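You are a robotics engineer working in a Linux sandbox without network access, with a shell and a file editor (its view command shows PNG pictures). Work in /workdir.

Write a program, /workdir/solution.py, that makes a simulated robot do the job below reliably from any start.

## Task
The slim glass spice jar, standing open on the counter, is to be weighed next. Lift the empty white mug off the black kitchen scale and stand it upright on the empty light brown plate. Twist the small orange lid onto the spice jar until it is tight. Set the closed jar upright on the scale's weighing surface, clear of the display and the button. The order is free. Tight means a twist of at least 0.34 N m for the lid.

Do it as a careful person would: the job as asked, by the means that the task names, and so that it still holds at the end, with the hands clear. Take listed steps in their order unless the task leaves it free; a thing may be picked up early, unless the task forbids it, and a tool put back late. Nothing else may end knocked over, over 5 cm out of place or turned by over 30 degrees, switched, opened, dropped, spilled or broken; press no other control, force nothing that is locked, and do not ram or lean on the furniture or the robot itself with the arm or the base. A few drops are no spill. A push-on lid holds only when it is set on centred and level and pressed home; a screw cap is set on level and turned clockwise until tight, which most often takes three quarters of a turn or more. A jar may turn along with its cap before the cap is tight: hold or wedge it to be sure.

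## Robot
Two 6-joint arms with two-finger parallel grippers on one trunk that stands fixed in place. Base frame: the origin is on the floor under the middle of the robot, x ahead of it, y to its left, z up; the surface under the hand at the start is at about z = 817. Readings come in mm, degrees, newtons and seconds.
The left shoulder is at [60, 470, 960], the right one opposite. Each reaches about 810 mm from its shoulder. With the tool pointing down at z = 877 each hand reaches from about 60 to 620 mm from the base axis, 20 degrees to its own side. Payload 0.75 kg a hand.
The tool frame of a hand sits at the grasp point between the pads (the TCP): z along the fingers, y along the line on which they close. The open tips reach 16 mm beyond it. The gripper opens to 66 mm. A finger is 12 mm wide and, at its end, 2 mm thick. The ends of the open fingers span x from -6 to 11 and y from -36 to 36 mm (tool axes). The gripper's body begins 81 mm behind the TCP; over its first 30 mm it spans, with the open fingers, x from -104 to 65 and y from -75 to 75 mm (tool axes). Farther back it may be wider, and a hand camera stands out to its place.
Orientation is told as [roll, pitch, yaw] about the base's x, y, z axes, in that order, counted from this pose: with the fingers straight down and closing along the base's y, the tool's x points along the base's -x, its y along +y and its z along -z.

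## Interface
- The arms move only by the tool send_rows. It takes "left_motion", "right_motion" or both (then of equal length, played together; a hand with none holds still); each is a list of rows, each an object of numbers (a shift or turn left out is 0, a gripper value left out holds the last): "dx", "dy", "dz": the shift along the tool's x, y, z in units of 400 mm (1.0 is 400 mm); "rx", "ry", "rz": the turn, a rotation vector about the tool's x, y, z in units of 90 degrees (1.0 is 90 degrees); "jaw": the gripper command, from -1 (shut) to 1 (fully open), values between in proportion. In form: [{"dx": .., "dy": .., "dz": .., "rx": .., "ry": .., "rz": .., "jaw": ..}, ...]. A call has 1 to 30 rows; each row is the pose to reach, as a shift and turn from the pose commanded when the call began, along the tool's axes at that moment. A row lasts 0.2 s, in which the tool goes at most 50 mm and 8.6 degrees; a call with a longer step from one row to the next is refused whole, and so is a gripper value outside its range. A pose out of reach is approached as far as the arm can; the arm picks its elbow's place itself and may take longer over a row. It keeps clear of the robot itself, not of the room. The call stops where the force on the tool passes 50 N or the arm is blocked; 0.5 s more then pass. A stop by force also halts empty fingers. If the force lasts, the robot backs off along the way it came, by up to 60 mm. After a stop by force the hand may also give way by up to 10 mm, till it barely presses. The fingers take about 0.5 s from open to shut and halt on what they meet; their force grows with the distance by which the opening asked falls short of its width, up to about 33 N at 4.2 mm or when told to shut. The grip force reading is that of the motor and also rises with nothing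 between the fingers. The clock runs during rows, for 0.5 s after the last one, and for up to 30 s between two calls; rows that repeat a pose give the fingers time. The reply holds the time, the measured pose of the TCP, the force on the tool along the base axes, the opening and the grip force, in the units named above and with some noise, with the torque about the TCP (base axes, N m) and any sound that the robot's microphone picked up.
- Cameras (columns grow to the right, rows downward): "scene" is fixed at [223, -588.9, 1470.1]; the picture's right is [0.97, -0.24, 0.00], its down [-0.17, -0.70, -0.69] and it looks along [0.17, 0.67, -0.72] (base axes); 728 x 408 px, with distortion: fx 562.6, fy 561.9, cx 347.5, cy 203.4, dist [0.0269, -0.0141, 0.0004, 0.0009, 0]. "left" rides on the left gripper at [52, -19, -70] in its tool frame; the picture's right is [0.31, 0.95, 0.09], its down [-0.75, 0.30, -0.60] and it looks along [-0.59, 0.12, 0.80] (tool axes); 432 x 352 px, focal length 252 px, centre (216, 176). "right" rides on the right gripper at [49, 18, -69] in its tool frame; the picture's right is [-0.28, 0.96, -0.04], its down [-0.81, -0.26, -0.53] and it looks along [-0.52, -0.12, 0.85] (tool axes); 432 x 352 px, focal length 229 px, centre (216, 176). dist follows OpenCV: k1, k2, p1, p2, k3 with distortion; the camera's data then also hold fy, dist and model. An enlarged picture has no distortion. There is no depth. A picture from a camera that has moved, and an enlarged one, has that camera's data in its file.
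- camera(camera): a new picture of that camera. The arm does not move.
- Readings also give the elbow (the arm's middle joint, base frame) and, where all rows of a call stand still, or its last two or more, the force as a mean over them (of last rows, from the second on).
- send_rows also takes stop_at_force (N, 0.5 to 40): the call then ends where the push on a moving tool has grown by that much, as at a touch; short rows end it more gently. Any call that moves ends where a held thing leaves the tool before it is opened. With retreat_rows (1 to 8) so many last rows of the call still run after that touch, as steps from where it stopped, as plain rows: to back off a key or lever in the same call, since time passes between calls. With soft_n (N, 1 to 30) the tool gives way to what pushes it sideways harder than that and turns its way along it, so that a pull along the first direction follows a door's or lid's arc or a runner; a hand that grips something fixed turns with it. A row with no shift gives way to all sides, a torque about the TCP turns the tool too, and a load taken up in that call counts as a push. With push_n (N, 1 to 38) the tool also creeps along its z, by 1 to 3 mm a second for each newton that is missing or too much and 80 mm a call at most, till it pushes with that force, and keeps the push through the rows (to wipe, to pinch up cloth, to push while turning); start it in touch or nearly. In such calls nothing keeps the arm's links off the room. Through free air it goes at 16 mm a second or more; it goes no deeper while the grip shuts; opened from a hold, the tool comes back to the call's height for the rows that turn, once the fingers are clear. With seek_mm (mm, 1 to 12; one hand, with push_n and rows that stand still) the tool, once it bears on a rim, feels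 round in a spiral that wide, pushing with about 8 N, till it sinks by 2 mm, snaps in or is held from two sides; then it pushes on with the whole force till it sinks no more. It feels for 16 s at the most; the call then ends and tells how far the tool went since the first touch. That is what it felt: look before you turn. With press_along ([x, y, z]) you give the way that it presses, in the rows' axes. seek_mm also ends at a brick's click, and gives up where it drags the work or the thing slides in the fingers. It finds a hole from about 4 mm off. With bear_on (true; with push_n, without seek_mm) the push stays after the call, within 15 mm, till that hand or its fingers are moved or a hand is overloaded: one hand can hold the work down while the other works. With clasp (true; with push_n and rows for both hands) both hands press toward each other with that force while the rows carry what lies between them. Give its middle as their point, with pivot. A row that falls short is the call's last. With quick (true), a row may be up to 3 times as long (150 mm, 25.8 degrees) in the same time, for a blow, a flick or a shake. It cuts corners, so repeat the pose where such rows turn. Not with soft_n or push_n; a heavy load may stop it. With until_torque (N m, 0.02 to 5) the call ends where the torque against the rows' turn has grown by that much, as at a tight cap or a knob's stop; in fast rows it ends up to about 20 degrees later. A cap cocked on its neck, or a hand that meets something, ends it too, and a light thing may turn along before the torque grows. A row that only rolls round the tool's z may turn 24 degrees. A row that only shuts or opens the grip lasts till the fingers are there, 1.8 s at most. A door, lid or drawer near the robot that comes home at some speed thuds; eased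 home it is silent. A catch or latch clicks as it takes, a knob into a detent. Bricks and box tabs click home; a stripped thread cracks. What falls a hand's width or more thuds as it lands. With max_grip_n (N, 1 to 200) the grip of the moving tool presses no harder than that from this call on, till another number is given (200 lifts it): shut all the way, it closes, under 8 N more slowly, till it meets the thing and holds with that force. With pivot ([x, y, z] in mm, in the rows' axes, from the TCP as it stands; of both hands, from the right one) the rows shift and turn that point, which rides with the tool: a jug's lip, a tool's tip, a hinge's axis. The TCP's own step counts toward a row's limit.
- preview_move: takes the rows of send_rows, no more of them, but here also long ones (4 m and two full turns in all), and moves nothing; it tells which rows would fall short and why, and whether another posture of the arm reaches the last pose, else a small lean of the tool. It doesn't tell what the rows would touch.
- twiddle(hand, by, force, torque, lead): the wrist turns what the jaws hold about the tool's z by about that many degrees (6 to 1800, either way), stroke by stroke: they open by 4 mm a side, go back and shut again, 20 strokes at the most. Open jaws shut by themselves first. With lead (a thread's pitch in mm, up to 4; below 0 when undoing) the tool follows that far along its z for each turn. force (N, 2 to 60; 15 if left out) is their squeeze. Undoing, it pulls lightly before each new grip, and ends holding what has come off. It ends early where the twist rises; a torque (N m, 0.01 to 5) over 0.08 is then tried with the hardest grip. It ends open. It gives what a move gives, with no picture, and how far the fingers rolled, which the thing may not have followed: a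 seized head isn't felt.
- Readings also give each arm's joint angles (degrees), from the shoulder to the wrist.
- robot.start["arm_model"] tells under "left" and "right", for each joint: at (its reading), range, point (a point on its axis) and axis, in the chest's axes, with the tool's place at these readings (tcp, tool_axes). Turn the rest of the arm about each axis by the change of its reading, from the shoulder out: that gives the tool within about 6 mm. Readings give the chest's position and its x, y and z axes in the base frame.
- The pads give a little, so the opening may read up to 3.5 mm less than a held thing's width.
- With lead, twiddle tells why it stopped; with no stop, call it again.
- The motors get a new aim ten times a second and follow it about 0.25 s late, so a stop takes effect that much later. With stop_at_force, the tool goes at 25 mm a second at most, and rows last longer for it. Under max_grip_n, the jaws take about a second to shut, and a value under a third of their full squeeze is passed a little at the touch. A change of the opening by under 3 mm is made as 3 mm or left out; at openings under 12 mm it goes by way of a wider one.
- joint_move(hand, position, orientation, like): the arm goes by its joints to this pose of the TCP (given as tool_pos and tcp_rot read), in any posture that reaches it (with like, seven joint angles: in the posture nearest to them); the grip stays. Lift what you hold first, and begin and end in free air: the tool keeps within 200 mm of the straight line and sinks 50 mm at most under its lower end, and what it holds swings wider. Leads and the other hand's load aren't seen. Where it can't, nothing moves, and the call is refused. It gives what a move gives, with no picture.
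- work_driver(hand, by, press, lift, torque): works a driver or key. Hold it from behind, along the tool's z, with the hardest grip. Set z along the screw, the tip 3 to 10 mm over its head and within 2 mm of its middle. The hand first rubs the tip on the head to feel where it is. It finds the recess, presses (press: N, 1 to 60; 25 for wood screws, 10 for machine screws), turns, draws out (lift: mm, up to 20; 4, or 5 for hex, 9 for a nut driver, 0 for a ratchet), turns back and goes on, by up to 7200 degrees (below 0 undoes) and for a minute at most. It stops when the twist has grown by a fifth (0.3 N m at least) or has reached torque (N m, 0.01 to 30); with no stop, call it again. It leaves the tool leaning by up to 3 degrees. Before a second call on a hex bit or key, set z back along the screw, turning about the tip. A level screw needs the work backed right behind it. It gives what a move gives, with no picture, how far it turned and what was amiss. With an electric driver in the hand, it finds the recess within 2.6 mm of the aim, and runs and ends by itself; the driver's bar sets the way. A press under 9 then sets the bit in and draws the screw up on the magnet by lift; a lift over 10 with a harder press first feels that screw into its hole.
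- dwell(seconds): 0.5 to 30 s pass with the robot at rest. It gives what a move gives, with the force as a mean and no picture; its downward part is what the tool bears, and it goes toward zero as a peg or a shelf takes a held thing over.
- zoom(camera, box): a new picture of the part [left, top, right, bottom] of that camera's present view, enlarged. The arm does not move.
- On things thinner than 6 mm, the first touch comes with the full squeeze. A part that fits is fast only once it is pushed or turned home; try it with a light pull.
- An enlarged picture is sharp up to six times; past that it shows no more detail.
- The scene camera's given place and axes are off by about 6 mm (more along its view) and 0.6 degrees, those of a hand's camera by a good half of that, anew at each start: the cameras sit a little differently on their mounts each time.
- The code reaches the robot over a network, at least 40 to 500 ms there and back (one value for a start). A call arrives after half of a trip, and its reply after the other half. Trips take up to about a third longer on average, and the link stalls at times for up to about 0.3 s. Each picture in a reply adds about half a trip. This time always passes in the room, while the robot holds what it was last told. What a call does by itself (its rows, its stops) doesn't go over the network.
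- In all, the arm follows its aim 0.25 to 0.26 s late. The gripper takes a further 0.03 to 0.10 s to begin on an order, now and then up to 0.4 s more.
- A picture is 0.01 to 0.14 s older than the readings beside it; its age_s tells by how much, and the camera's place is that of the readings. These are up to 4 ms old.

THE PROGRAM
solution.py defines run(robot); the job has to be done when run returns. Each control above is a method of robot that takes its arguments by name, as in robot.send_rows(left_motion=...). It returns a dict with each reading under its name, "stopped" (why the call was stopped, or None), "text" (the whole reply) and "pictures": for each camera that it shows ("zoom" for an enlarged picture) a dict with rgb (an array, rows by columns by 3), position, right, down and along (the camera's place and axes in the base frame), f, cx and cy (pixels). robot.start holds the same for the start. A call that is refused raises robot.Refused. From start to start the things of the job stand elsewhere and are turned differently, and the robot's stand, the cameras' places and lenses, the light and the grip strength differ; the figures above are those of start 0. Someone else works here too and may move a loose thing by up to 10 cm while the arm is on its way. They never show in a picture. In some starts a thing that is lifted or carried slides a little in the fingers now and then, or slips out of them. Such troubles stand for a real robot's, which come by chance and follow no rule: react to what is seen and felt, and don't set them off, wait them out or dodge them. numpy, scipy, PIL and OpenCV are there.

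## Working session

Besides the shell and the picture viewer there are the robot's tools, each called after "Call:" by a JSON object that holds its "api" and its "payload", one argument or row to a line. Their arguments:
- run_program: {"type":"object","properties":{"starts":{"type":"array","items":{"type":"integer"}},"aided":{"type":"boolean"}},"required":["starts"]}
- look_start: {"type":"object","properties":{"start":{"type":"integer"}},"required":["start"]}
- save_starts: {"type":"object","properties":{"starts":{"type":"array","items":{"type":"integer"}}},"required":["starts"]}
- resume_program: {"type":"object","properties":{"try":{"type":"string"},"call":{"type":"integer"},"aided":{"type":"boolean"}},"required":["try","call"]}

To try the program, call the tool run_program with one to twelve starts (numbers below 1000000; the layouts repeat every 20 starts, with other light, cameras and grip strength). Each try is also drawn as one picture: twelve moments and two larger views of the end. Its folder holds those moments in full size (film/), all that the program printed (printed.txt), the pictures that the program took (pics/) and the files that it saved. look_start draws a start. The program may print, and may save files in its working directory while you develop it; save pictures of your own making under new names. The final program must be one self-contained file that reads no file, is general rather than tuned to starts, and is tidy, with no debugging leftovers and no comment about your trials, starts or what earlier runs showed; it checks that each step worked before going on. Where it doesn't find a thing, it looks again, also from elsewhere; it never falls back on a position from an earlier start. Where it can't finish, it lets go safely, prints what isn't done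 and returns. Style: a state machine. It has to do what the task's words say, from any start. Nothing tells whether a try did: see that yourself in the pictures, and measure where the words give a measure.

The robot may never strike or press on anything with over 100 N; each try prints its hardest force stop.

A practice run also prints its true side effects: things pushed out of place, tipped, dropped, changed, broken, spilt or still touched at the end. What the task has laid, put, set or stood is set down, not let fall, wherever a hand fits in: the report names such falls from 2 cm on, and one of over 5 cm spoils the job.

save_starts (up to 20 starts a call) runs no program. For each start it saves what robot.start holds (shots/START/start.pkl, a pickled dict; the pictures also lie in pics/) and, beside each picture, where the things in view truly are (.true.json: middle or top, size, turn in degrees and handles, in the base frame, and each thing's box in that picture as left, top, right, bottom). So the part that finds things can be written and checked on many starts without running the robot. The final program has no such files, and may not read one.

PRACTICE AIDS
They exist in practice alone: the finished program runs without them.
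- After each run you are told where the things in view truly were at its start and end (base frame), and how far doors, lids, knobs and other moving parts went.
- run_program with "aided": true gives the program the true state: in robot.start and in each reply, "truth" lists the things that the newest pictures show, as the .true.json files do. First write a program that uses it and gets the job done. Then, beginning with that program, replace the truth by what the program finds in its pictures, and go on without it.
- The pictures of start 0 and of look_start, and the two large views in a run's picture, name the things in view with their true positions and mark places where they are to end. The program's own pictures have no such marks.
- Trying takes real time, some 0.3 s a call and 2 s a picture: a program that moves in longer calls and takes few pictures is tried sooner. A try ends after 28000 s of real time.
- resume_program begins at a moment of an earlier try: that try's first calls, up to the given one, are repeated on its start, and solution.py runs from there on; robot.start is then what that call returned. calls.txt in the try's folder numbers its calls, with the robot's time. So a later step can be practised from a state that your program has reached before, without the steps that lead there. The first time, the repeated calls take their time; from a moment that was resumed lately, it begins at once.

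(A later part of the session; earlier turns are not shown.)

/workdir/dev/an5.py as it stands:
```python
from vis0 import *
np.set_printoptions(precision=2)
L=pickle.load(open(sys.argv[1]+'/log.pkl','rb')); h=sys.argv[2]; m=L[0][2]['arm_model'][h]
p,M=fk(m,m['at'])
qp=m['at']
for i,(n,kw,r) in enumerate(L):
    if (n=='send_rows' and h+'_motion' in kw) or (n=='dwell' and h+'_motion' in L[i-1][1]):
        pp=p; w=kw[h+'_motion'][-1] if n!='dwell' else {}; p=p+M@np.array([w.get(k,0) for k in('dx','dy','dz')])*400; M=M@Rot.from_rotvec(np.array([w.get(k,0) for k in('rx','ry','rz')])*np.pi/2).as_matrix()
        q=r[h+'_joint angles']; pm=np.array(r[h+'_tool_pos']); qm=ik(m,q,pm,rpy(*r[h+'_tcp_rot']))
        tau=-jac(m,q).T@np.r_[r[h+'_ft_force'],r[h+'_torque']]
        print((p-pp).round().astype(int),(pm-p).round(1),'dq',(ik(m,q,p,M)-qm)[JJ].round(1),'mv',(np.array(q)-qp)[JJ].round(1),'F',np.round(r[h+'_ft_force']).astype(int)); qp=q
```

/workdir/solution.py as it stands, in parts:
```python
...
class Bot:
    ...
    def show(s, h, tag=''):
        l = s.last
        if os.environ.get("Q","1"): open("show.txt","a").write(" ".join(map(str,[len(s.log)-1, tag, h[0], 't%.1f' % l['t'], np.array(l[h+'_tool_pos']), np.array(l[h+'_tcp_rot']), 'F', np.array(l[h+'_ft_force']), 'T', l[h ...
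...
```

```bash
cd /workdir/dev && R=$(ls -d ../runs/* | tail -1); (python3 an5.py $R right; python3 an5.py $R left) | tr -s ' ' | sed 's/\[ /[/g; s/\. / /g'
```

```text
[91 6 -42] [-3.5 -1.9 2.5] dq [-0.1 0.9 -0.9 -0 0.1 -0.3] mv [-8.3 12.6 -10.1 0.2 -3.4 -158.1] F [-13 -10 -5]
[0 0 -20] [-0.4 -0.2 6.9] dq [-0 0.6 0.3 0 -0.4 0.1] mv [-0.1 0.5 2.4 0 -3.3 -0.5] F [1 3 6]
[0 0 0] [-0.4 -0.2 6.7] dq [-0 0.6 0.3 0 -0.3 0.1] mv [0 0 0 0 -0.1 0 ] F [2 2 7]
[0 0 -5] [0 0 6.9] dq [-0 0.6 0.5 0 -0.4 0.1] mv [0 0.1 0.7 0 -0.9 0 ] F [1 3 7]
[0 0 -5] [-0.3 -0 6.7] dq [-0 0.6 0.4 0 -0.5 0.1] mv [0 0 1 0 -0.8 0 ] F [2 2 6]
[0 0 -20] [0.4 0.5 6.1] dq [-0 0.4 0.5 0 -0.4 0.1] mv [0 0.8 2.8 0 -3.7 0 ] F [2 2 6]
[0 0 5] [-0.5 -0 1.8] dq [-0 0.3 -0.1 -0.1 -0 0.1] mv [0 0 -0.1 0 0.6 0 ] F [-12 -9 -5]
[0 0 5] [-0.9 -0.6 -0.5] dq [-0 0.1 -0.3 -0.1 0 0.1] mv [0 0 -0.6 0 0.8 0 ] F [-9 -8 -5]
[0 0 5] [-0.7 -0.5 -1.9] dq [-0 -0 -0.3 -0 0.1 0.1] mv [0 0 -0.6 0 0.8 0 ] F [-10 -8 -6]
[0 0 5] [-0.2 -0 -1 ] dq [-0 -0.1 0 -0 -0.1 0.1] mv [0 0 -1.2 0 1.1 0 ] F [-9 -8 -6]
[0 0 0] [-0.2 -0 -0.8] dq [-0 -0.1 0.1 -0 -0.2 0.1] mv [0 0 0 0 0.1 0 ] F [-10 -8 -6]
[0 0 30] [-0.3 0 -5.6] dq [-0 -0.6 -0.2 -0 0 0.1] mv [0 0 -4.8 0 5.3 0 ] F [-5 -6 -7]
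[0 0 0] [-0.3 -0.1 -4.9] dq [-0 -0.6 -0 -0 -0.2 0.1] mv [0 0 -0.1 0 0.2 0 ] F [-7 -6 -7]
[20 0 0] [-2.1 1 2.6] dq [-0.2 0.4 -0.1 -0.1 -0.1 -0.1] mv [-1.4 2.4 -5.3 0 1.8 -1.3] F [-14 -12 -7]
[-20 0 0] [2.7 -0.4 -9.1] dq [0.3 -1.5 0.5 -0 -0.4 0.3] mv [1.1 -1.5 4.6 0 -1.5 1.1] F [16 14 4]
[0 20 0] [-0.2 -1.3 3.8] dq [0.1 0.4 0.2 -0 -0.3 0.1] mv [2 1.1 -4.2 0 1.5 2 ] F [-14 -13 -8]
[0 -20 0] [0.4 4.4 -9.9] dq [-0.4 -1.8 0.8 -0.1 -0.4 -0.2] mv [-1.4 -0.8 3.8 0 -1.4 -1.4] F [15 15 4]
[0 0 -20] [-0.2 2.5 -8.8] dq [-0.3 -1.4 0.4 0 -0.3 -0.1] mv [-0.1 0 3.7 0 -3.7 -0.2] F [13 14 3]
[0 0 20] [-0.8 1.8 -15.2] dq [-0.2 -1.6 -0.5 -0 0.3 -0.1] mv [0 -0.2 -2.3 0 3 0 ] F [0 1 -7]
[-99 -182 9] [0.7 4.2 -1.7] dq [-0.6 -0.7 0.3 -0.2 0.2 -0 ] mv [-15.3 -37.8 41.9 0.6 -7.5 84.4] F [10 6 3]
[0 0 -20] [-0.3 1.6 2.7] dq [-0.1 -0 0.5 -0.3 -0.5 0.1] mv [-0.4 -0.1 3.1 0.1 -3.2 -0.1] F [5 4 6]
[0 0 0] [-0.4 1.6 2.4] dq [-0.1 0 0.5 -0.3 -0.5 0.1] mv [0 0 0 0 -0.1 0 ] F [5 4 5]
[0 0 -5] [-0.1 0.9 3.2] dq [0 0.2 0.4 -0.3 -0.4 0.2] mv [-0.2 0 0.9 0 -1.1 -0.2] F [4 4 6]
[0 0 -5] [-0.2 1 4.3] dq [-0 0.4 0.5 -0.3 -0.4 0.2] mv [0 0 0.7 0 -0.9 0 ] F [2 2 7]
[0 0 -20] [0.5 0.8 3.5] dq [0.1 0.5 0.2 -0.3 0 0.4] mv [-0.1 0.8 3.4 0 -4.5 -0.2] F [2 0 6]
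[0 0 5] [-1.8 -0.3 -1.1] dq [0.1 0.3 -0.5 -0.3 0.2 0.3] mv [0 0 -0.1 0 0.8 0 ] F [-6 -5 -6]
[0 0 5] [-2 -0.2 -2.2] dq [0.1 0.1 -0.5 -0.3 0.2 0.3] mv [0 0 -0.8 0 1.1 0 ] F [-4 -3 -7]
[0 0 5] [-2.1 -0.4 -3.6] dq [0.1 -0.1 -0.6 -0.3 0.2 0.3] mv [0 0 -0.7 0 1 0 ] F [-2 0 -8]
[0 0 5] [-1.4 0 -5.4] dq [0.1 -0.5 -0.6 -0.3 0.4 0.3] mv [0 0 -0.6 0 0.8 0 ] F [-1 1 -8]
[0 0 0] [-1.3 0 -5.3] dq [0.1 -0.5 -0.6 -0.3 0.4 0.4] mv [0 0 0 0 0 0.] F [-1 2 -8]
[0 0 30] [-0.9 -0.7 -6.6] dq [0.3 -0.5 -0.8 -0.4 0.4 0.5] mv [-0.1 -0.8 -4.8 0 5.9 0 ] F [1 1 -8]
[0 0 0] [-0.9 -0.7 -6.1] dq [0.3 -0.5 -0.7 -0.4 0.3 0.5] mv [0 0 -0.2 0 0.1 0 ] F [1 2 -9]
[20 0 0] [-2.4 -0.7 0.9] dq [0.1 0.6 -0.4 -0.3 -0 0.3] mv [-1.7 2.1 -3.3 0 0.1 -1.6] F [-9 -3 -6]
[-20 0 0] [2.7 0.9 -1.2] dq [0.3 -0.7 0.3 -0.4 0.2 0.4] mv [1.6 -2.1 2.3 0 0.2 1.6] F [11 4 3]
[0 20 0] [-3.1 -1.9 1.8] dq [0.4 0.9 -0.5 -0.5 -0.2 0.5] mv [3.8 0.2 -0.7 0 0 3.9] F [-8 -6 -7]
[0 -20 0] [2 2 -1.5] dq [0.1 -0.7 0.3 -0.4 0.1 0.3] mv [-3.5 -0.1 0.7 0 0 -3.7] F [11 6 2]
[0 0 -20] [-0.2 0.4 1.5] dq [0.2 -0.1 0.4 -0.4 -0.6 0.4] mv [-0.1 0 3.3 0 -3.3 -0.1] F [8 5 4]
[0 0 20] [-1.9 -0.2 -6.6] dq [0.1 -0.4 -0.9 -0.3 0.4 0.2] mv [0 -0.3 -2.1 0 3 0.1] F [2 -1 -8]
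[-37 140 65] [-0.6 -1.2 -2 ] dq [0 -0.3 0 -0.9 -0.3 1.3] mv [-12.8 -58.5 67 13.6 -68.2 -68.1] F [9 -8 6]
[43 -389 -58] [-0.2 2.5 3.6] dq [0 0.9 -1 0.5 0.2 -0 ] mv [38.5 80.4 -79.1 -90.2 30.8 106 ] F [-3 23 -1]
[0 0 -20] [1.4 -0.6 9.5] dq [0.1 0.3 1 -0.1 -0.3 0.6] mv [0 1.7 0 -1.7 -0.2 3.1] F [0 -5 6]
[0 0 0] [1.4 -0.6 9.5] dq [0.1 0.3 1 -0.1 -0.3 0.7] mv [0 0 0 -0.1 0 0 ] F [0 -6 6]
[0 0 -5] [1.5 -0.3 8.7] dq [0.1 0.3 0.8 0 -0.3 0.5] mv [0 0.4 0.5 -0.6 -0.2 1 ] F [1 -4 6]
[0 0 -5] [1.1 -0.2 9.2] dq [0 0.4 0.6 0 -0.3 0.4] mv [0 0.1 0.6 -0.6 -0.2 1.1] F [0 -6 5]
[0 0 -20] [1.5 0.4 8.1] dq [0.1 0.4 0.3 0.3 -0.4 0 ] mv [0 1.3 1.7 -2.4 -0.3 3.8] F [1 -5 5]
[0 0 5] [1 0.8 2.2] dq [0 0.1 -0.2 0.7 -0.2 -0.5] mv [0 0 0.1 0.2 0 -0.4] F [-1 7 2]
[0 0 5] [0.6 1.1 -4.4] dq [0 -0.2 -0.4 0.4 -0.1 -0.2] mv [0 0 -0.1 0.7 0 -1.1] F [-3 20 -1]
[0 0 5] [0.5 1.3 -10.1] dq [0 -0.6 -0.6 0.6 -0 -0.3] mv [0 0 -0.1 0.5 0 -0.8] F [-3 15 -3]
[0 0 5] [0.2 0.7 -13.8] dq [0 -0.9 -0.7 0.6 0.1 -0.3] mv [0 0 -0.2 0.5 0 -0.9] F [-1 9 -4]
[0 0 0] [0.2 0.7 -13.8] dq [0 -0.9 -0.7 0.6 0.1 -0.3] mv [0 0 0 0 0 0.] F [-2 9 -4]
[0 1 30] [0.2 -0.3 -26.3] dq [-0 -1.9 -0.8 0.6 0.1 -0.2] mv [0 -0.9 -2.2 3.2 0.9 -5.2] F [0 2 -8]
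[0 0 0] [0.2 -0.3 -25.9] dq [-0 -1.9 -0.8 0.5 0.1 -0.2] mv [0 0 -0.1 0.1 0 -0.1] F [1 2 -9]
[20 0 0] [-1.5 1.3 -15.7] dq [-0.2 -0.7 -1.3 0.7 -0.1 -0.6] mv [-1.8 -0.1 -1.6 0.5 -1.4 -1.5] F [-4 11 -6]
[-20 0 0] [0.9 -2.7 -18.8] dq [0 -2 0.5 0.1 0 0.2] mv [1.8 0.1 0.4 -0.2 1.4 1.1] F [6 -24 -2]
[0 20 -1] [-2.1 -2.3 -20.4] dq [-0.3 -1.9 -0.1 0.5 -0.4 -0.4] mv [-0.1 -4.6 8.9 -3.3 -0.9 5.2] F [4 -25 -3]
[0 -20 1] [-0.6 1.4 1.1] dq [-0.1 0.4 -0.8 0.7 0 -0.5] mv [0.2 2.2 -7.6 2.8 0.9 -4.5] F [-5 25 -2]
[0 0 -20] [0.5 -0.3 7.9] dq [-0.1 0.1 0.9 0 -0.6 0.4] mv [0 1.4 0.3 -1.6 -0.1 2.9] F [1 -6 6]
[0 0 20] [-0.5 -0.3 -11.2] dq [-0.1 -0.8 -0.5 0.6 0 -0.3] mv [0 -0.1 -0.8 1.8 0.2 -3.2] F [-3 16 -6]
```

```bash
cd /workdir
cat > dev/p1_motion.py <<'EOF'
import cv2
import numpy as np
from scipy.spatial.transform import Rotation

UP = np.array([0.0, 0.0, 1.0])
TOOL_DOWN = np.diag([-1.0, 1.0, -1.0])
JAW_OPEN = 66.0
TIP = 16.0


class Trouble(Exception):
    """A step did not work out."""


def unit(v):
    return v / (np.linalg.norm(v, axis=-1, keepdims=True) + 1e-12)


def turn(degrees):
    """Rotation matrix of a rotation vector in degrees."""
    return cv2.Rodrigues(np.radians(np.asarray(degrees, float)))[0]


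def turn_vector(matrix):
    return Rotation.from_matrix(matrix).as_rotvec(degrees=True)


def swing(a, b):
    """The smallest rotation vector that takes direction a to direction b."""
    axis = np.cross(a, b)
    return unit(axis) * np.degrees(np.arctan2(np.linalg.norm(axis), a @ b))


def level(heading):
    return np.array([np.cos(np.radians(heading)), np.sin(np.radians(heading)), 0.0])


def heading_of(v):
    return np.degrees(np.arctan2(v[1], v[0]))


def wrap(angle):
    return (angle + 180.0) % 360.0 - 180.0


def attitude(heading, dip=90.0):
    """Tool axes with the fingers pointing along a heading, dipped below level, closing level."""
    z = level(heading) * np.cos(np.radians(dip)) - UP * np.sin(np.radians(dip))
    y = level(heading + 90.0)
    return np.column_stack([np.cross(y, z), y, z])


def orthonormal(matrix):
    u, _, v = np.linalg.svd(matrix)
    return u @ v


class Arm:
    """Moves one arm in true coordinates, allowing for its joints' offsets and friction."""

    JOINTS = [0, 1, 3, 4, 5, 6]

    def __init__(self, link, side):
        self.link, self.side = link, side
        start = link.reading
        model = start["arm_model"][side]
        chest = orthonormal(np.array(start["chest axes"]).T)
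        origin = np.array(start["chest position"])
        self.at = np.array(model["at"])[self.JOINTS]
        self.limits = np.array(model["range"])[self.JOINTS]
        self.points = np.array(model["point"])[self.JOINTS] @ chest.T + origin
        self.axes = unit(np.array(model["axis"])[self.JOINTS]) @ chest.T
        self.tcp = chest @ model["tcp"] + origin
        self.tool_axes = chest @ orthonormal(np.array(model["tool_axes"]).T)
        self.shoulder = self.points[1]
        self.offsets = np.zeros(6)
        self.aim = self.read_pose()

    def reading(self, name):
        return np.array(self.link.reading[f"{self.side}_{name}"], float)

    @property
    def width(self):
        return float(self.reading("grip_width"))

    def read_pose(self):
        spin = Rotation.from_euler("xyz", self.reading("tcp_rot"), degrees=True).as_matrix()
        return self.reading("tool_pos"), spin @ TOOL_DOWN

    def joints(self):
        return self.solve(*self.read_pose(), self.reading("joint angles")[self.JOINTS])[0]

    def pose(self):
        return self.forward(self.joints() + self.offsets)[:2]

    def forward(self, q):
        """TCP position, tool axes and Jacobian (mm and degrees per degree)."""
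        spin, shift = np.eye(3), np.zeros(3)
        axes, points = np.empty((6, 3)), np.empty((6, 3))
        for j in range(6):
            axes[j], points[j] = spin @ self.axes[j], spin @ self.points[j] + shift
            spin = spin @ turn(self.axes[j] * (q[j] - self.at[j]))
            shift = points[j] - spin @ self.points[j]
        place = spin @ self.tcp + shift
        jacobian = np.vstack([np.radians(np.cross(axes, place - points)).T, axes.T])
        return place, spin @ self.tool_axes, jacobian

    def solve(self, place, axes, seed):
        """Joint angles near the seed for a pose, and whether the arm can take them."""
        q = np.array(seed, float)
        for _ in range(25):
            p, m, jacobian = self.forward(q)
            error = np.r_[place - p, turn_vector(axes @ m.T)]
            if np.abs(error).max() < 0.01:
                return q, bool(np.all((q > self.limits[:, 0] + 2) & (q < self.limits[:, 1] - 2)))
            step = np.linalg.solve(jacobian.T @ jacobian + 1e-4 * np.eye(6), jacobian.T @ error)
            q += step * min(1.0, 20.0 / np.abs(step).max())
        return q, False

    def plan(self, place, axes, step=30.0, start=None):
        """True joint angles along a straight line to a pose, or None if it is out of reach."""
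        start = self.joints() + self.offsets if start is None else start
        p0, m0, _ = self.forward(start)
        lean = swing(m0[:, 2], axes[:, 2])
        roll = turn_vector((turn(lean) @ m0).T @ axes)[2]
        for roll in (roll, roll - np.copysign(360.0, roll)):
            count = int(max(np.linalg.norm(place - p0) / step, np.hypot(np.linalg.norm(lean), roll) / 6.5)) + 1
            path = [start]
            for f in np.arange(1, count + 1) / count:
                q, reached = self.solve(p0 + f * (place - p0), turn(f * lean) @ m0 @ turn(f * roll * UP), path[-1])
                if not reached:
                    break
                path.append(q)
            else:
                return path
        return None

    def lead(self):
        """How far the joints' command lies ahead of their readings."""
        q = self.joints()
        place, axes, jacobian = self.forward(q)
        error = np.r_[self.aim[0] - place, turn_vector(self.aim[1] @ axes.T)]
        return np.linalg.solve(jacobian.T @ jacobian + 1e-3 * np.eye(6), jacobian.T @ error)

    def slack(self, q):
        """The leads below and above which the joints begin to move; the shoulder's grows with its load."""
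        reach = np.linalg.norm((self.forward(q)[0] - self.shoulder)[:2])
        return (-np.array([0.15, np.clip(0.004 * reach - 0.6, 0.3, 1.6), 0.4, 0.1, 0.25, 0.1]),
                np.array([0.15, 0.35, 0.35, 0.1, 0.1, 0.1]))

    def send(self, poses, width=None, **options):
        """Plays commanded poses, split into rows and calls that the robot takes."""
        fine, last = [], self.aim
        for place, axes in poses:
            spin = turn_vector(last[1].T @ axes)
            count = int(max(np.linalg.norm(place - last[0]) / 45.0, np.linalg.norm(spin) / 8.2)) + 1
            fine += [(last[0] + (place - last[0]) * k / count, last[1] @ turn(spin * k / count))
                     for k in range(1, count + 1)]
            last = (place, axes)
        for first in range(0, len(fine), 20):
            p0, m0 = self.aim
            rows = []
            for place, axes in fine[first:first + 20]:
                values = np.r_[m0.T @ (place - p0) / 400.0, turn_vector(m0.T @ axes) / 90.0]
                rows.append(dict(zip(("dx", "dy", "dz", "rx", "ry", "rz"), values.tolist())))
                if width is not None:
                    rows[-1]["jaw"] = float(np.clip(2.0 * width / JAW_OPEN - 1.0, -1.0, 1.0))
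            reply = self.link.call("send_rows", **{f"{self.side}_motion": rows}, **options)
            self.aim = self.read_pose() if reply["stopped"] else (place, axes)
            if reply["stopped"]:
                return reply["stopped"]
        return None

    def follow(self, path, width=None):
        """Runs along true joint angles, leading each joint the way it moves."""
        lead, poses = self.lead(), []
        far = np.abs(path[-1] - path[0])[:3].max() > 8.0
        for before, q in zip(path, path[1:]):
            low, high = self.slack(q)
            lead = np.where(q - before > 0.03, np.maximum(lead, high), lead)
            lead = np.where(q - before < -0.03, np.minimum(lead, low), lead)
            if far:
                lead = np.clip(lead, 1.3 * low, 1.6 * high)
            poses.append(self.forward(q - self.offsets + lead)[:2])
        stopped = self.send(poses, width)
        if stopped:
            raise Trouble(f"the {self.side} arm was stopped: {stopped}")

    def move(self, place, axes=None, within=None, step=30.0, width=None):
        """Goes straight to a pose, then trims till it is there within so many mm."""
        axes = self.pose()[1] if axes is None else axes
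        path = self.plan(place, axes, step)
        if path is None:
            raise Trouble(f"the {self.side} arm cannot reach {np.round(place)}")
        self.follow(path, width)
        before = None
        for _ in range(10 if within else 0):
            q = self.joints() + self.offsets
            p, m, _ = self.forward(q)
            if np.linalg.norm(p - place) < within and np.linalg.norm(turn_vector(m.T @ axes)) < max(0.8, within):
                break
            error = path[-1] - q
            stuck = np.zeros(6) if before is None else (np.abs(q - before) < 0.3 * np.abs(error))
            self.follow([q, path[-1] + stuck * np.clip(error, -0.12, 0.12)])
            before = q

    def relax(self):
        """Takes off whatever push the arm exerts, and stays where it is."""
        q = self.joints()
        self.send([self.forward(q + np.mean(self.slack(q), axis=0))[:2]])

    def jaws(self, width, force=200.0):
        return self.send([self.aim], width, max_grip_n=force)


class Link:
    """The line to the robot; keeps the newest readings."""

    def __init__(self, robot):
        self.robot, self.reading = robot, robot.start

    def call(self, name, **arguments):
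        try:
            reply = getattr(self.robot, name)(**arguments)
        except self.robot.Refused as refusal:
            raise Trouble(f"{name} was refused: {refusal}") from refusal
        if "left_tool_pos" in reply:
            self.reading = reply
        return reply
EOF
cat > dev/logwrap.py <<'EOF'


import pickle as _pk, traceback as _tb
class _Log:
    def __init__(s, r):
        s.r = r; s.start = r.start; s.Refused = r.Refused; s.log = [('start', {}, r.start)]; s.truth = {}; s.note(r.start)
    def note(s, rep):
        for t in rep.get('truth') or []:
            c = t.get('centre', t.get('top'))
            if t['name'] == 'enamel mug' and c[0] > 565 and c[1] < -125: continue
            s.truth[t['name'] + ('' if 'centre' in t else ' top')] = t
    def __getattr__(s, name):
        def f(**kw):
            rep = getattr(s.r, name)(**kw); s.log.append((name, kw, rep)); s.note(rep); return rep
        return f
def say(*a):
    np.set_printoptions(precision=1, suppress=True, linewidth=250)
    with open('show.txt', 'a') as f: print(len(LOG.log) - 1, *a, file=f)
_run = run
def run(robot):
    global LOG
    LOG = _Log(robot)
    try: _run(LOG)
    except Exception: print(_tb.format_exc()[-900:])
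    _pk.dump(LOG.log, open('log.pkl', 'wb'))
EOF
cat > dev/t_common.py <<'EOF'
import pickle
CAL={3:{'right':([0.7,0.5,-0.4,-3.1,0.1,-2.5],[-2.8,2.1,-1.4]),'left':([0.2,0.3,-0.3,0.2,-0.9,3.],[-2.7,2.3,0.])}}
def setup(robot):
    global link, L, R
    resumed = robot.start['t'] > 0
    robot.start.setdefault('arm_model', pickle.load(open('/workdir/shots/3/start.pkl','rb'))['arm_model'])
    link = Link(robot); L, R = Arm(link,'left'), Arm(link,'right')
    for a in (L,R):
        o, t = CAL[3][a.side]; J = a.forward(a.at)[2]
        a.offsets = np.array(o) + np.linalg.solve(J, np.r_[t,0,0,0])
    if resumed: L.aim, R.aim = pickle.load(open('/workdir/tmp/aims.pkl','rb'))
def mv(a, p, M=None, **kw):
    n = len(LOG.log); a.move(p, M, **kw); say(a.side, 'calls', len(LOG.log)-n, 'err', a.pose()[0]-p, 'lead', a.lead())
def st(tag=''):
    link.call('camera', camera='left'); l = link.reading; J, C = LOG.truth['spice jar'], LOG.truth['lid']
    say(tag, R.pose()[0], 'y%.0f lead%.1f Tz %.2f'%(l['right_tcp_rot'][2], R.lead()[5], l['right_torque'][2]), 'Fz%.0f w%.1f'%(l['right_ft_force'][2], R.width), '| L', L.pose()[0][:2], 'w%.1f |'%L.width, np.array(J['centre'][:2]).astype(int), 'y%d t%d |'%(J['yaw'],J['tilt']), np.array(C['centre']).astype(int), 't%d rel %d'%(C['tilt'],(J['yaw']-C['yaw'])%360), l['stopped'] or '', [v for k,v in l.items() if 'sound' in k or 'heard' in k] or '')
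def roll(deg, step=6, hold=0, **kw):
    n = int(abs(deg)/step)+1; p, M = R.aim
    return R.send([(p, M@turn(UP*deg*min(1,(i+1)/n))) for i in range(n+hold)], **kw)
def push(d): R.send([(R.aim[0]-d*UP, R.aim[1])])
EOF
cat > dev/t1.py <<'EOF'
def run(robot):
    setup(robot); T = robot.truth
    z0 = T['lid']['foot_top_z'][0]
    lid = np.r_[T['lid']['centre'][:2], z0]; jar = np.r_[T['spice jar']['centre'][:2], z0]
    H = -25; M = attitude(H+210)
    mv(R, lid+130*UP, M)
    mv(R, lid+45*UP-M[:,0], M, within=1)
    mv(R, lid+19*UP-M[:,0], M, within=.7, step=8)
    R.jaws(0, 20)
    mv(R, lid+30*UP, M, within=2)
    S = attitude(H, 18); g = jar+52*UP+4*S[:,2]
    mv(L, g-65*level(H)+130*UP, S)
    mv(L, g-65*level(H)+10*UP, S, within=1.5)
    mv(L, g, S, within=1, step=10)
    L.jaws(0)
    mv(R, lid+140*UP, M)
    mv(R, jar+140*UP, M, within=1)
    mv(R, jar+126*UP-M[:,0], M, within=.5)
    st()
    link.call('zoom', camera='scene', box=[180,60,420,260])
    R.send([R.aim])
    pickle.dump((L.aim,R.aim), open('/workdir/tmp/aims.pkl','wb'))
EOF
cat dev/p1_motion.py dev/t_common.py dev/t1.py dev/logwrap.py > solution.py
cat > dev/last.sh <<'EOF'
cat $(ls -d /workdir/runs/* | tail -1)/show.txt | tr -s ' ' | sed 's/\[ /[/g; s/\. / /g' | cut -c1-200
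EOF
```

```text
(no output)
```

Call:
{"api": "run_program", "payload": {
  "starts": [3],
  "aided": true
}}

```text
start 3: the program ran to its end; ended at 54 s after 50 calls; force stops 0; side effects: spice jar is still touched; spice jar/cap is still touched; picture: runs/010_start3/film.png
truly, at the start (base frame, mm): enamel mug middle [442.0, -50.0, 885.0], turned 75.0 degrees; plate top [533.0, 205.0, 836.0], turned -117.0 degrees; spice jar middle [330.0, -174.0, 877.0], turned -164.0 degrees; lid middle [433.0, -245.0, 836.0], turned 125.0 degrees; kitchen scale middle [421.0, -60.0, 836.0], turned -105.0 degrees; kitchen scale tare button middle [323.0, -91.0, 846.0], slid to -0.0 (shut 0.0, open 2.0); enamel mug middle [601.0, -295.0, 867.0], turned 146.0 degrees; plate middle [533.0, 205.0, 839.0], turned -117.0 degrees; enamel mug middle [597.0, -420.0, 867.0], turned -144.0 degrees; teaspoon middle [587.0, -174.0, 834.0], turned 45.0 degrees; toaster browning dial middle [696.0, -172.0, 865.0], turned to 100.0 degrees (shut 0.0, open 250.0); dish brush middle [306.0, -671.0, 847.0], turned 75.0 degrees; toaster cancel button middle [704.0, -112.0, 865.0], slid to -0.0 (shut 0.0, open 2.0); kettle switch middle [794.0, -292.0, 865.0], turned to 0.0 degrees (shut 0.0, open 14.0)
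truly, at the end (base frame, mm): enamel mug middle [442.0, -50.0, 885.0], turned 75.0 degrees; plate top [533.0, 205.0, 836.0], turned -117.0 degrees; spice jar middle [332.0, -173.0, 877.0], turned -163.0 degrees; kitchen scale pan top [438.0, -65.0, 845.0], turned -105.0 degrees; lid middle [330.0, -171.0, 943.0], turned 125.0 degrees; kitchen scale tare button middle [323.0, -91.0, 846.0], slid to -0.0 (shut 0.0, open 2.0); kitchen scale middle [421.0, -60.0, 836.0], turned -105.0 degrees; teaspoon middle [587.0, -174.0, 834.0], turned 45.0 degrees; enamel mug middle [601.0, -295.0, 867.0], turned 146.0 degrees; toaster browning dial middle [696.0, -172.0, 865.0], turned to 100.0 degrees (shut 0.0, open 250.0); enamel mug middle [597.0, -420.0, 867.0], turned -144.0 degrees; toaster cancel button middle [704.0, -112.0, 865.0], slid to -0.0 (shut 0.0, open 2.0); plate middle [533.0, 205.0, 839.0], turned -117.0 degrees
truly, parts that move: kitchen scale tare button slides from 0 (shut) to 2 (open) mm: -0 at the start, -0 to -0 on the way, -0 at the end; toaster browning dial turns from 0 (shut) to 250 (open) degrees: 100 at the start, 100 to 100 on the way, 100 at the end; toaster cancel button slides from 0 (shut) to 2 (open) mm: -0 at the start, -0 to -0 on the way, -0 at the end; kettle switch turns from 0 (shut) to 14 (open) degrees: 0 at the start, 0 to 0 on the way, 0 at the end; toaster lever slides from 0 (shut) to 76 (open) mm: -0 at the start, -0 to -0 on the way, -0 at the end
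```

```bash
sh /workdir/dev/last.sh
```

```text
2 right calls 2 err [0.3 0.2 2.5] lead [-0 0.4 -0 0.2 -0.7 -0.4]
6 right calls 4 err [0 0.6 -0.5] lead [-0.1 -1.5 0.3 -0.1 0 0.2]
9 right calls 3 err [0.3 -0.2 0.4] lead [-0.1 0.4 -0.3 0.2 -0.1 0.2]
12 right calls 2 err [0.3 -0.3 -0.1] lead [-0.1 -1.8 0.6 0.2 -0.5 0.1]
13 left calls 1 err [-0.3 0.3 2.9] lead [0.1 0.6 -0.3 -0.4 0 0.5]
17 left calls 4 err [-0.4 -0.4 -0.2] lead [0.4 -2.1 0.5 0.4 0.3 0.2]
26 left calls 9 err [0.5 -0.1 0 ] lead [-0.1 0.5 -0.3 -0.2 -0.4 0.3]
28 right calls 1 err [0 -1.1 -0.6] lead [-0 -1.5 -0.5 0.2 0.2 -0.1]
36 right calls 8 err [-0.2 0.5 0.4] lead [0 -1.3 0 0.4 0.3 -0.3]
47 right calls 11 err [0.6 1.2 1.3] lead [-0 0.4 -0.3 0.5 -0.1 -0.5]
48 [329.6 -172.9 954.3] y-180 lead-0.5 Tz 0.01 Fz1 w37.7 | L [334.8 -176.6] w38.9 | [332 -173] y-163 t0 | [330 -171 943] t1 rel 72 
```

```bash
cd /workdir && cat > dev/t2.py <<'EOF'
def run(robot):
    setup(robot); link.call('camera', camera='scene'); T = robot.truth
    z0 = 827; H = -25; S = attitude(H, 18)
    o = []
    for d in (-12,-8,-2,1,4,7,10,13,8):
        jar = np.r_[T['spice jar']['centre'][:2], z0]
        L.jaws(60); L.move(jar+52*UP-d*S[:,2], S, within=1); L.jaws(0); link.call('camera', camera='left')
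        o.append((d, L.width, T['spice jar']['yaw']))
    say(o)
    jar = np.r_[T['spice jar']['centre'][:2], z0]
    M = attitude(H+210); p = R.pose()[0]; p[:2] += jar[:2]-T['lid']['centre'][:2]
    mv(R, p, M, within=1); st()
    for z in range(120, 95, -4):
        p[2] = z0+z; R.move(p, M); st()
    for k in range(4):
        roll(60); st('turned')
        R.relax(); p = R.pose()[0] if k == 0 else p-UP*.6
        R.jaws(50); R.move(p, M, within=1); R.jaws(0); st('gripped')
    R.send([R.aim])
    pickle.dump((L.aim,R.aim), open('/workdir/tmp/aims2.pkl','wb'))
    say('ckpt')
    for k in range(16):
        roll(4, hold=2); st()
EOF
cat dev/p1_motion.py dev/t_common.py dev/t2.py dev/logwrap.py > solution.py
```

```text
(no output)
```

Call:
{"api": "resume_program", "payload": {
  "try": "runs/010_start3",
  "call": 50,
  "aided": true
}}

```text
start 3: the program ran to its end; ended at 212 s after 182 calls; force stops 0; side effects: spice jar is still touched; spice jar/cap is still touched; picture: runs/011_start3/film.png
truly, at the start (base frame, mm): enamel mug middle [442.0, -50.0, 885.0], turned 75.0 degrees; plate top [533.0, 205.0, 836.0], turned -117.0 degrees; spice jar middle [330.0, -174.0, 877.0], turned -164.0 degrees; lid middle [433.0, -245.0, 836.0], turned 125.0 degrees; kitchen scale middle [421.0, -60.0, 836.0], turned -105.0 degrees; kitchen scale tare button middle [323.0, -91.0, 846.0], slid to -0.0 (shut 0.0, open 2.0); enamel mug middle [601.0, -295.0, 867.0], turned 146.0 degrees; plate middle [533.0, 205.0, 839.0], turned -117.0 degrees; enamel mug middle [597.0, -420.0, 867.0], turned -144.0 degrees; teaspoon middle [587.0, -174.0, 834.0], turned 45.0 degrees; toaster browning dial middle [696.0, -172.0, 865.0], turned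 to 100.0 degrees (shut 0.0, open 250.0); dish brush middle [306.0, -671.0, 847.0], turned 75.0 degrees; toaster cancel button middle [704.0, -112.0, 865.0], slid to -0.0 (shut 0.0, open 2.0); kettle switch middle [794.0, -292.0, 865.0], turned to 0.0 degrees (shut 0.0, open 14.0)
truly, at the end (base frame, mm): enamel mug middle [442.0, -50.0, 885.0], turned 75.0 degrees; plate top [533.0, 205.0, 836.0], turned -117.0 degrees; spice jar middle [332.0, -157.0, 879.0], turned -168.0 degrees; kitchen scale pan top [438.0, -65.0, 845.0], turned -105.0 degrees; lid middle [334.0, -157.0, 923.0], turned -149.0 degrees; kitchen scale tare button middle [323.0, -91.0, 846.0], slid to -0.0 (shut 0.0, open 2.0); kitchen scale middle [421.0, -60.0, 836.0], turned -105.0 degrees; teaspoon middle [587.0, -174.0, 834.0], turned 45.0 degrees; enamel mug middle [601.0, -295.0, 867.0], turned 146.0 degrees; toaster browning dial middle [696.0, -172.0, 865.0], turned to 100.0 degrees (shut 0.0, open 250.0); enamel mug middle [597.0, -420.0, 867.0], turned -144.0 degrees; toaster cancel button middle [704.0, -112.0, 865.0], slid to -0.0 (shut 0.0, open 2.0); plate middle [533.0, 205.0, 839.0], turned -117.0 degrees
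truly, parts that move: kitchen scale tare button slides from 0 (shut) to 2 (open) mm: -0 at the start, -0 to -0 on the way, -0 at the end; toaster browning dial turns from 0 (shut) to 250 (open) degrees: 100 at the start, 100 to 100 on the way, 100 at the end; toaster cancel button slides from 0 (shut) to 2 (open) mm: -0 at the start, -0 to -0 on the way, -0 at the end; kettle switch turns from 0 (shut) to 14 (open) degrees: 0 at the start, 0 to 0 on the way, 0 at the end; toaster lever slides from 0 (shut) to 76 (open) mm: -0 at the start, -0 to -0 on the way, -0 at the end
```

```bash
sh /workdir/dev/last.sh
```

```text
91 [(-12, 37.0, -163.0), (-8, 37.7, -163.0), (-2, 39.6, -164.0), (1, 39.6, -167.0), (4, 41.1, -166.0), (7, 41.4, -166.0), (10, 41.4, -165.0), (13, 41.4, -164.0), (8, 41.1, -163.0)]
95 right calls 4 err [-0 0.5 0.5] lead [0.1 -1.6 0.5 0.3 -0.2 -0.4]
96 [332.9 -158.7 954.7] y-179 lead-0.4 Tz -0.01 Fz-2 w37.7 | L [327.3 -156.9] w41.1 | [333 -158] y-163 t0 | [332 -158 944] t0 rel 71 
98 [332.3 -160 948.5] y-179 lead-0.3 Tz -0.03 Fz6 w37.7 | L [327.3 -156.9] w41.1 | [333 -158] y-163 t0 | [332 -159 937] t1 rel 71 
100 [333.3 -159.5 947 ] y-179 lead-0.1 Tz 0.06 Fz14 w37.7 | L [327.7 -156.3] w41.1 | [333 -158] y-163 t1 | [333 -158 936] t0 rel 72 
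102 [333.6 -159 938.9] y-179 lead0.2 Tz 0.06 Fz5 w38.1 | L [327.7 -156.4] w41.1 | [333 -158] y-163 t0 | [332 -158 925] t0 rel 70 
104 [333.6 -158.5 934.1] y-180 lead-0.2 Tz 0.07 Fz16 w37.7 | L [327.3 -156.4] w41.1 | [333 -158] y-163 t0 | [333 -158 925] t0 rel 70 
106 [332.9 -159.3 934.3] y-180 lead-0.5 Tz 0.02 Fz6 w37.7 | L [327 -156.5] w41.1 | [333 -158] y-163 t0 | [332 -158 925] t1 rel 70 
108 [333.3 -158.9 933.7] y-180 lead-0.6 Tz 0.04 Fz16 w37.7 | L [327.3 -156.3] w41.1 | [333 -158] y-163 t0 | [333 -158 925] t0 rel 70 
110 [333.8 -158.7 932.4] y-179 lead-0.3 Tz -0.04 Fz23 w37.7 | L [327.4 -156.2] w41.1 | [333 -158] y-163 t0 | [333 -158 925] t0 rel 68 
112 turned [333.8 -160.1 931.2] y122 lead-0.0 Tz 0.08 Fz24 w37.7 | L [328.5 -156.1] w41.1 | [334 -157] y-162 t1 | [334 -157 924] t1 rel 128 
118 gripped [333.4 -158.7 932.2] y-179 lead0.1 Tz -0.04 Fz0 w38.1 | L [328.1 -156.6] w41.1 | [334 -158] y-163 t1 | [334 -158 925] t1 rel 127 
120 turned [333.1 -159.8 931.9] y121 lead0.0 Tz 0.00 Fz-1 w38.1 | L [328.5 -156.4] w41.1 | [334 -158] y-162 t0 | [334 -158 924] t0 rel 188 
130 gripped [331.8 -159.8 930.4] y-178 lead0.0 Tz -0.04 Fz-0 w37.4 | L [327.1 -157.5] w41.1 | [333 -159] y-163 t1 | [333 -159 925] t1 rel 187 
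132 turned [331.7 -160.1 929.9] y122 lead0.1 Tz 0.05 Fz1 w37.4 | L [327.8 -157.3] w41.1 | [333 -159] y-162 t0 | [333 -159 924] t1 rel 248 
138 gripped [333.8 -160.2 930 ] y-179 lead-0.1 Tz -0.03 Fz0 w37.4 | L [326.7 -157.7] w41.1 | [332 -159] y-162 t0 | [332 -159 924] t0 rel 247 
140 turned [334.5 -161.3 930.1] y121 lead0.2 Tz 0.00 Fz-0 w37.4 | L [329.5 -156.5] w41.1 | [335 -158] y-162 t1 | [334 -158 924] t1 rel 307 
149 gripped [333.5 -159.3 929.2] y-179 lead-0.3 Tz -0.02 Fz2 w37.7 | L [328.8 -156.9] w41.1 | [334 -158] y-162 t0 | [334 -158 924] t0 rel 306 
150 ckpt
152 [333 -159.5 929.2] y177 lead0.1 Tz 0.07 Fz2 w37.7 | L [328.3 -157.1] w41.1 | [334 -159] y-162 t0 | [334 -159 924] t0 rel 309 
154 [333.1 -159.6 929.2] y173 lead-0.1 Tz 0.08 Fz2 w37.7 | L [328.3 -157.1] w41.1 | [334 -159] y-162 t0 | [334 -159 924] t0 rel 313 
156 [333.1 -159.5 928.9] y169 lead0.1 Tz 0.06 Fz2 w37.7 | L [328.3 -157 ] w41.1 | [334 -158] y-162 t0 | [334 -159 924] t0 rel 317 
158 [333.3 -159.6 928.7] y165 lead0.2 Tz 0.08 Fz3 w37.7 | L [328.3 -156.9] w41.1 | [334 -158] y-162 t0 | [334 -158 924] t0 rel 321 
160 [333.3 -159.7 928.7] y161 lead0.1 Tz 0.06 Fz3 w37.7 | L [328.3 -156.9] w41.1 | [334 -158] y-162 t0 | [334 -158 924] t0 rel 325 
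162 [333.3 -159.6 928.2] y157 lead0.2 Tz 0.18 Fz6 w37.7 | L [328.4 -156.8] w41.1 | [334 -158] y-162 t0 | [334 -158 924] t0 rel 329 
164 [332.9 -159.8 928.2] y154 lead0.3 Tz 0.16 Fz4 w37.7 | L [327.7 -157 ] w41.1 | [333 -158] y-162 t0 | [333 -158 924] t0 rel 333 
166 [332.9 -159.9 928.2] y150 lead0.4 Tz 0.12 Fz5 w37.7 | L [327.7 -157 ] w41.1 | [333 -158] y-162 t0 | [334 -158 924] t0 rel 337 
168 [333 -159.9 928.1] y146 lead0.7 Tz 0.20 Fz6 w37.7 | L [327.8 -157 ] w41.1 | [333 -158] y-162 t0 | [334 -158 923] t0 rel 340 
170 [333.6 -160.9 928.1] y142 lead1.4 Tz 0.42 Fz4 w37.4 | L [327.7 -157 ] w41.1 | [333 -158] y-162 t0 | [334 -158 923] t0 rel 340 
172 [334.2 -161.2 928.1] y139 lead2.0 Tz 0.52 Fz7 w37.4 | L [327.7 -157 ] w41.1 | [333 -158] y-162 t0 | [334 -159 923] t0 rel 341 
174 [334.2 -161.3 928 ] y135 lead2.0 Tz 0.58 Fz4 w37.4 | L [327.7 -157 ] w41.1 | [333 -158] y-162 t1 | [334 -159 923] t1 rel 341 
176 [334.2 -161.2 928 ] y132 lead2.6 Tz 0.77 Fz7 w37.4 | L [327.6 -157 ] w41.1 | [333 -158] y-163 t1 | [334 -159 923] t1 rel 340 
178 [333.6 -161.2 928.1] y127 lead2.2 Tz 0.67 Fz4 w37.4 | L [327.7 -157 ] w41.1 | [332 -158] y-166 t1 | [333 -158 923] t1 rel 341 
180 [334.1 -161.6 928.1] y124 lead2.3 Tz 0.65 Fz5 w37.4 | L [327.9 -156.8] w41.4 | [332 -157] y-167 t1 | [333 -158 923] t1 rel 341 
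182 [334.7 -162.2 927.8] y119 lead2.4 Tz 0.72 Fz3 w37.4 | L [328.3 -156.5] w41.1 | [332 -157] y-168 t2 | [334 -157 923] t2 rel 341 
```

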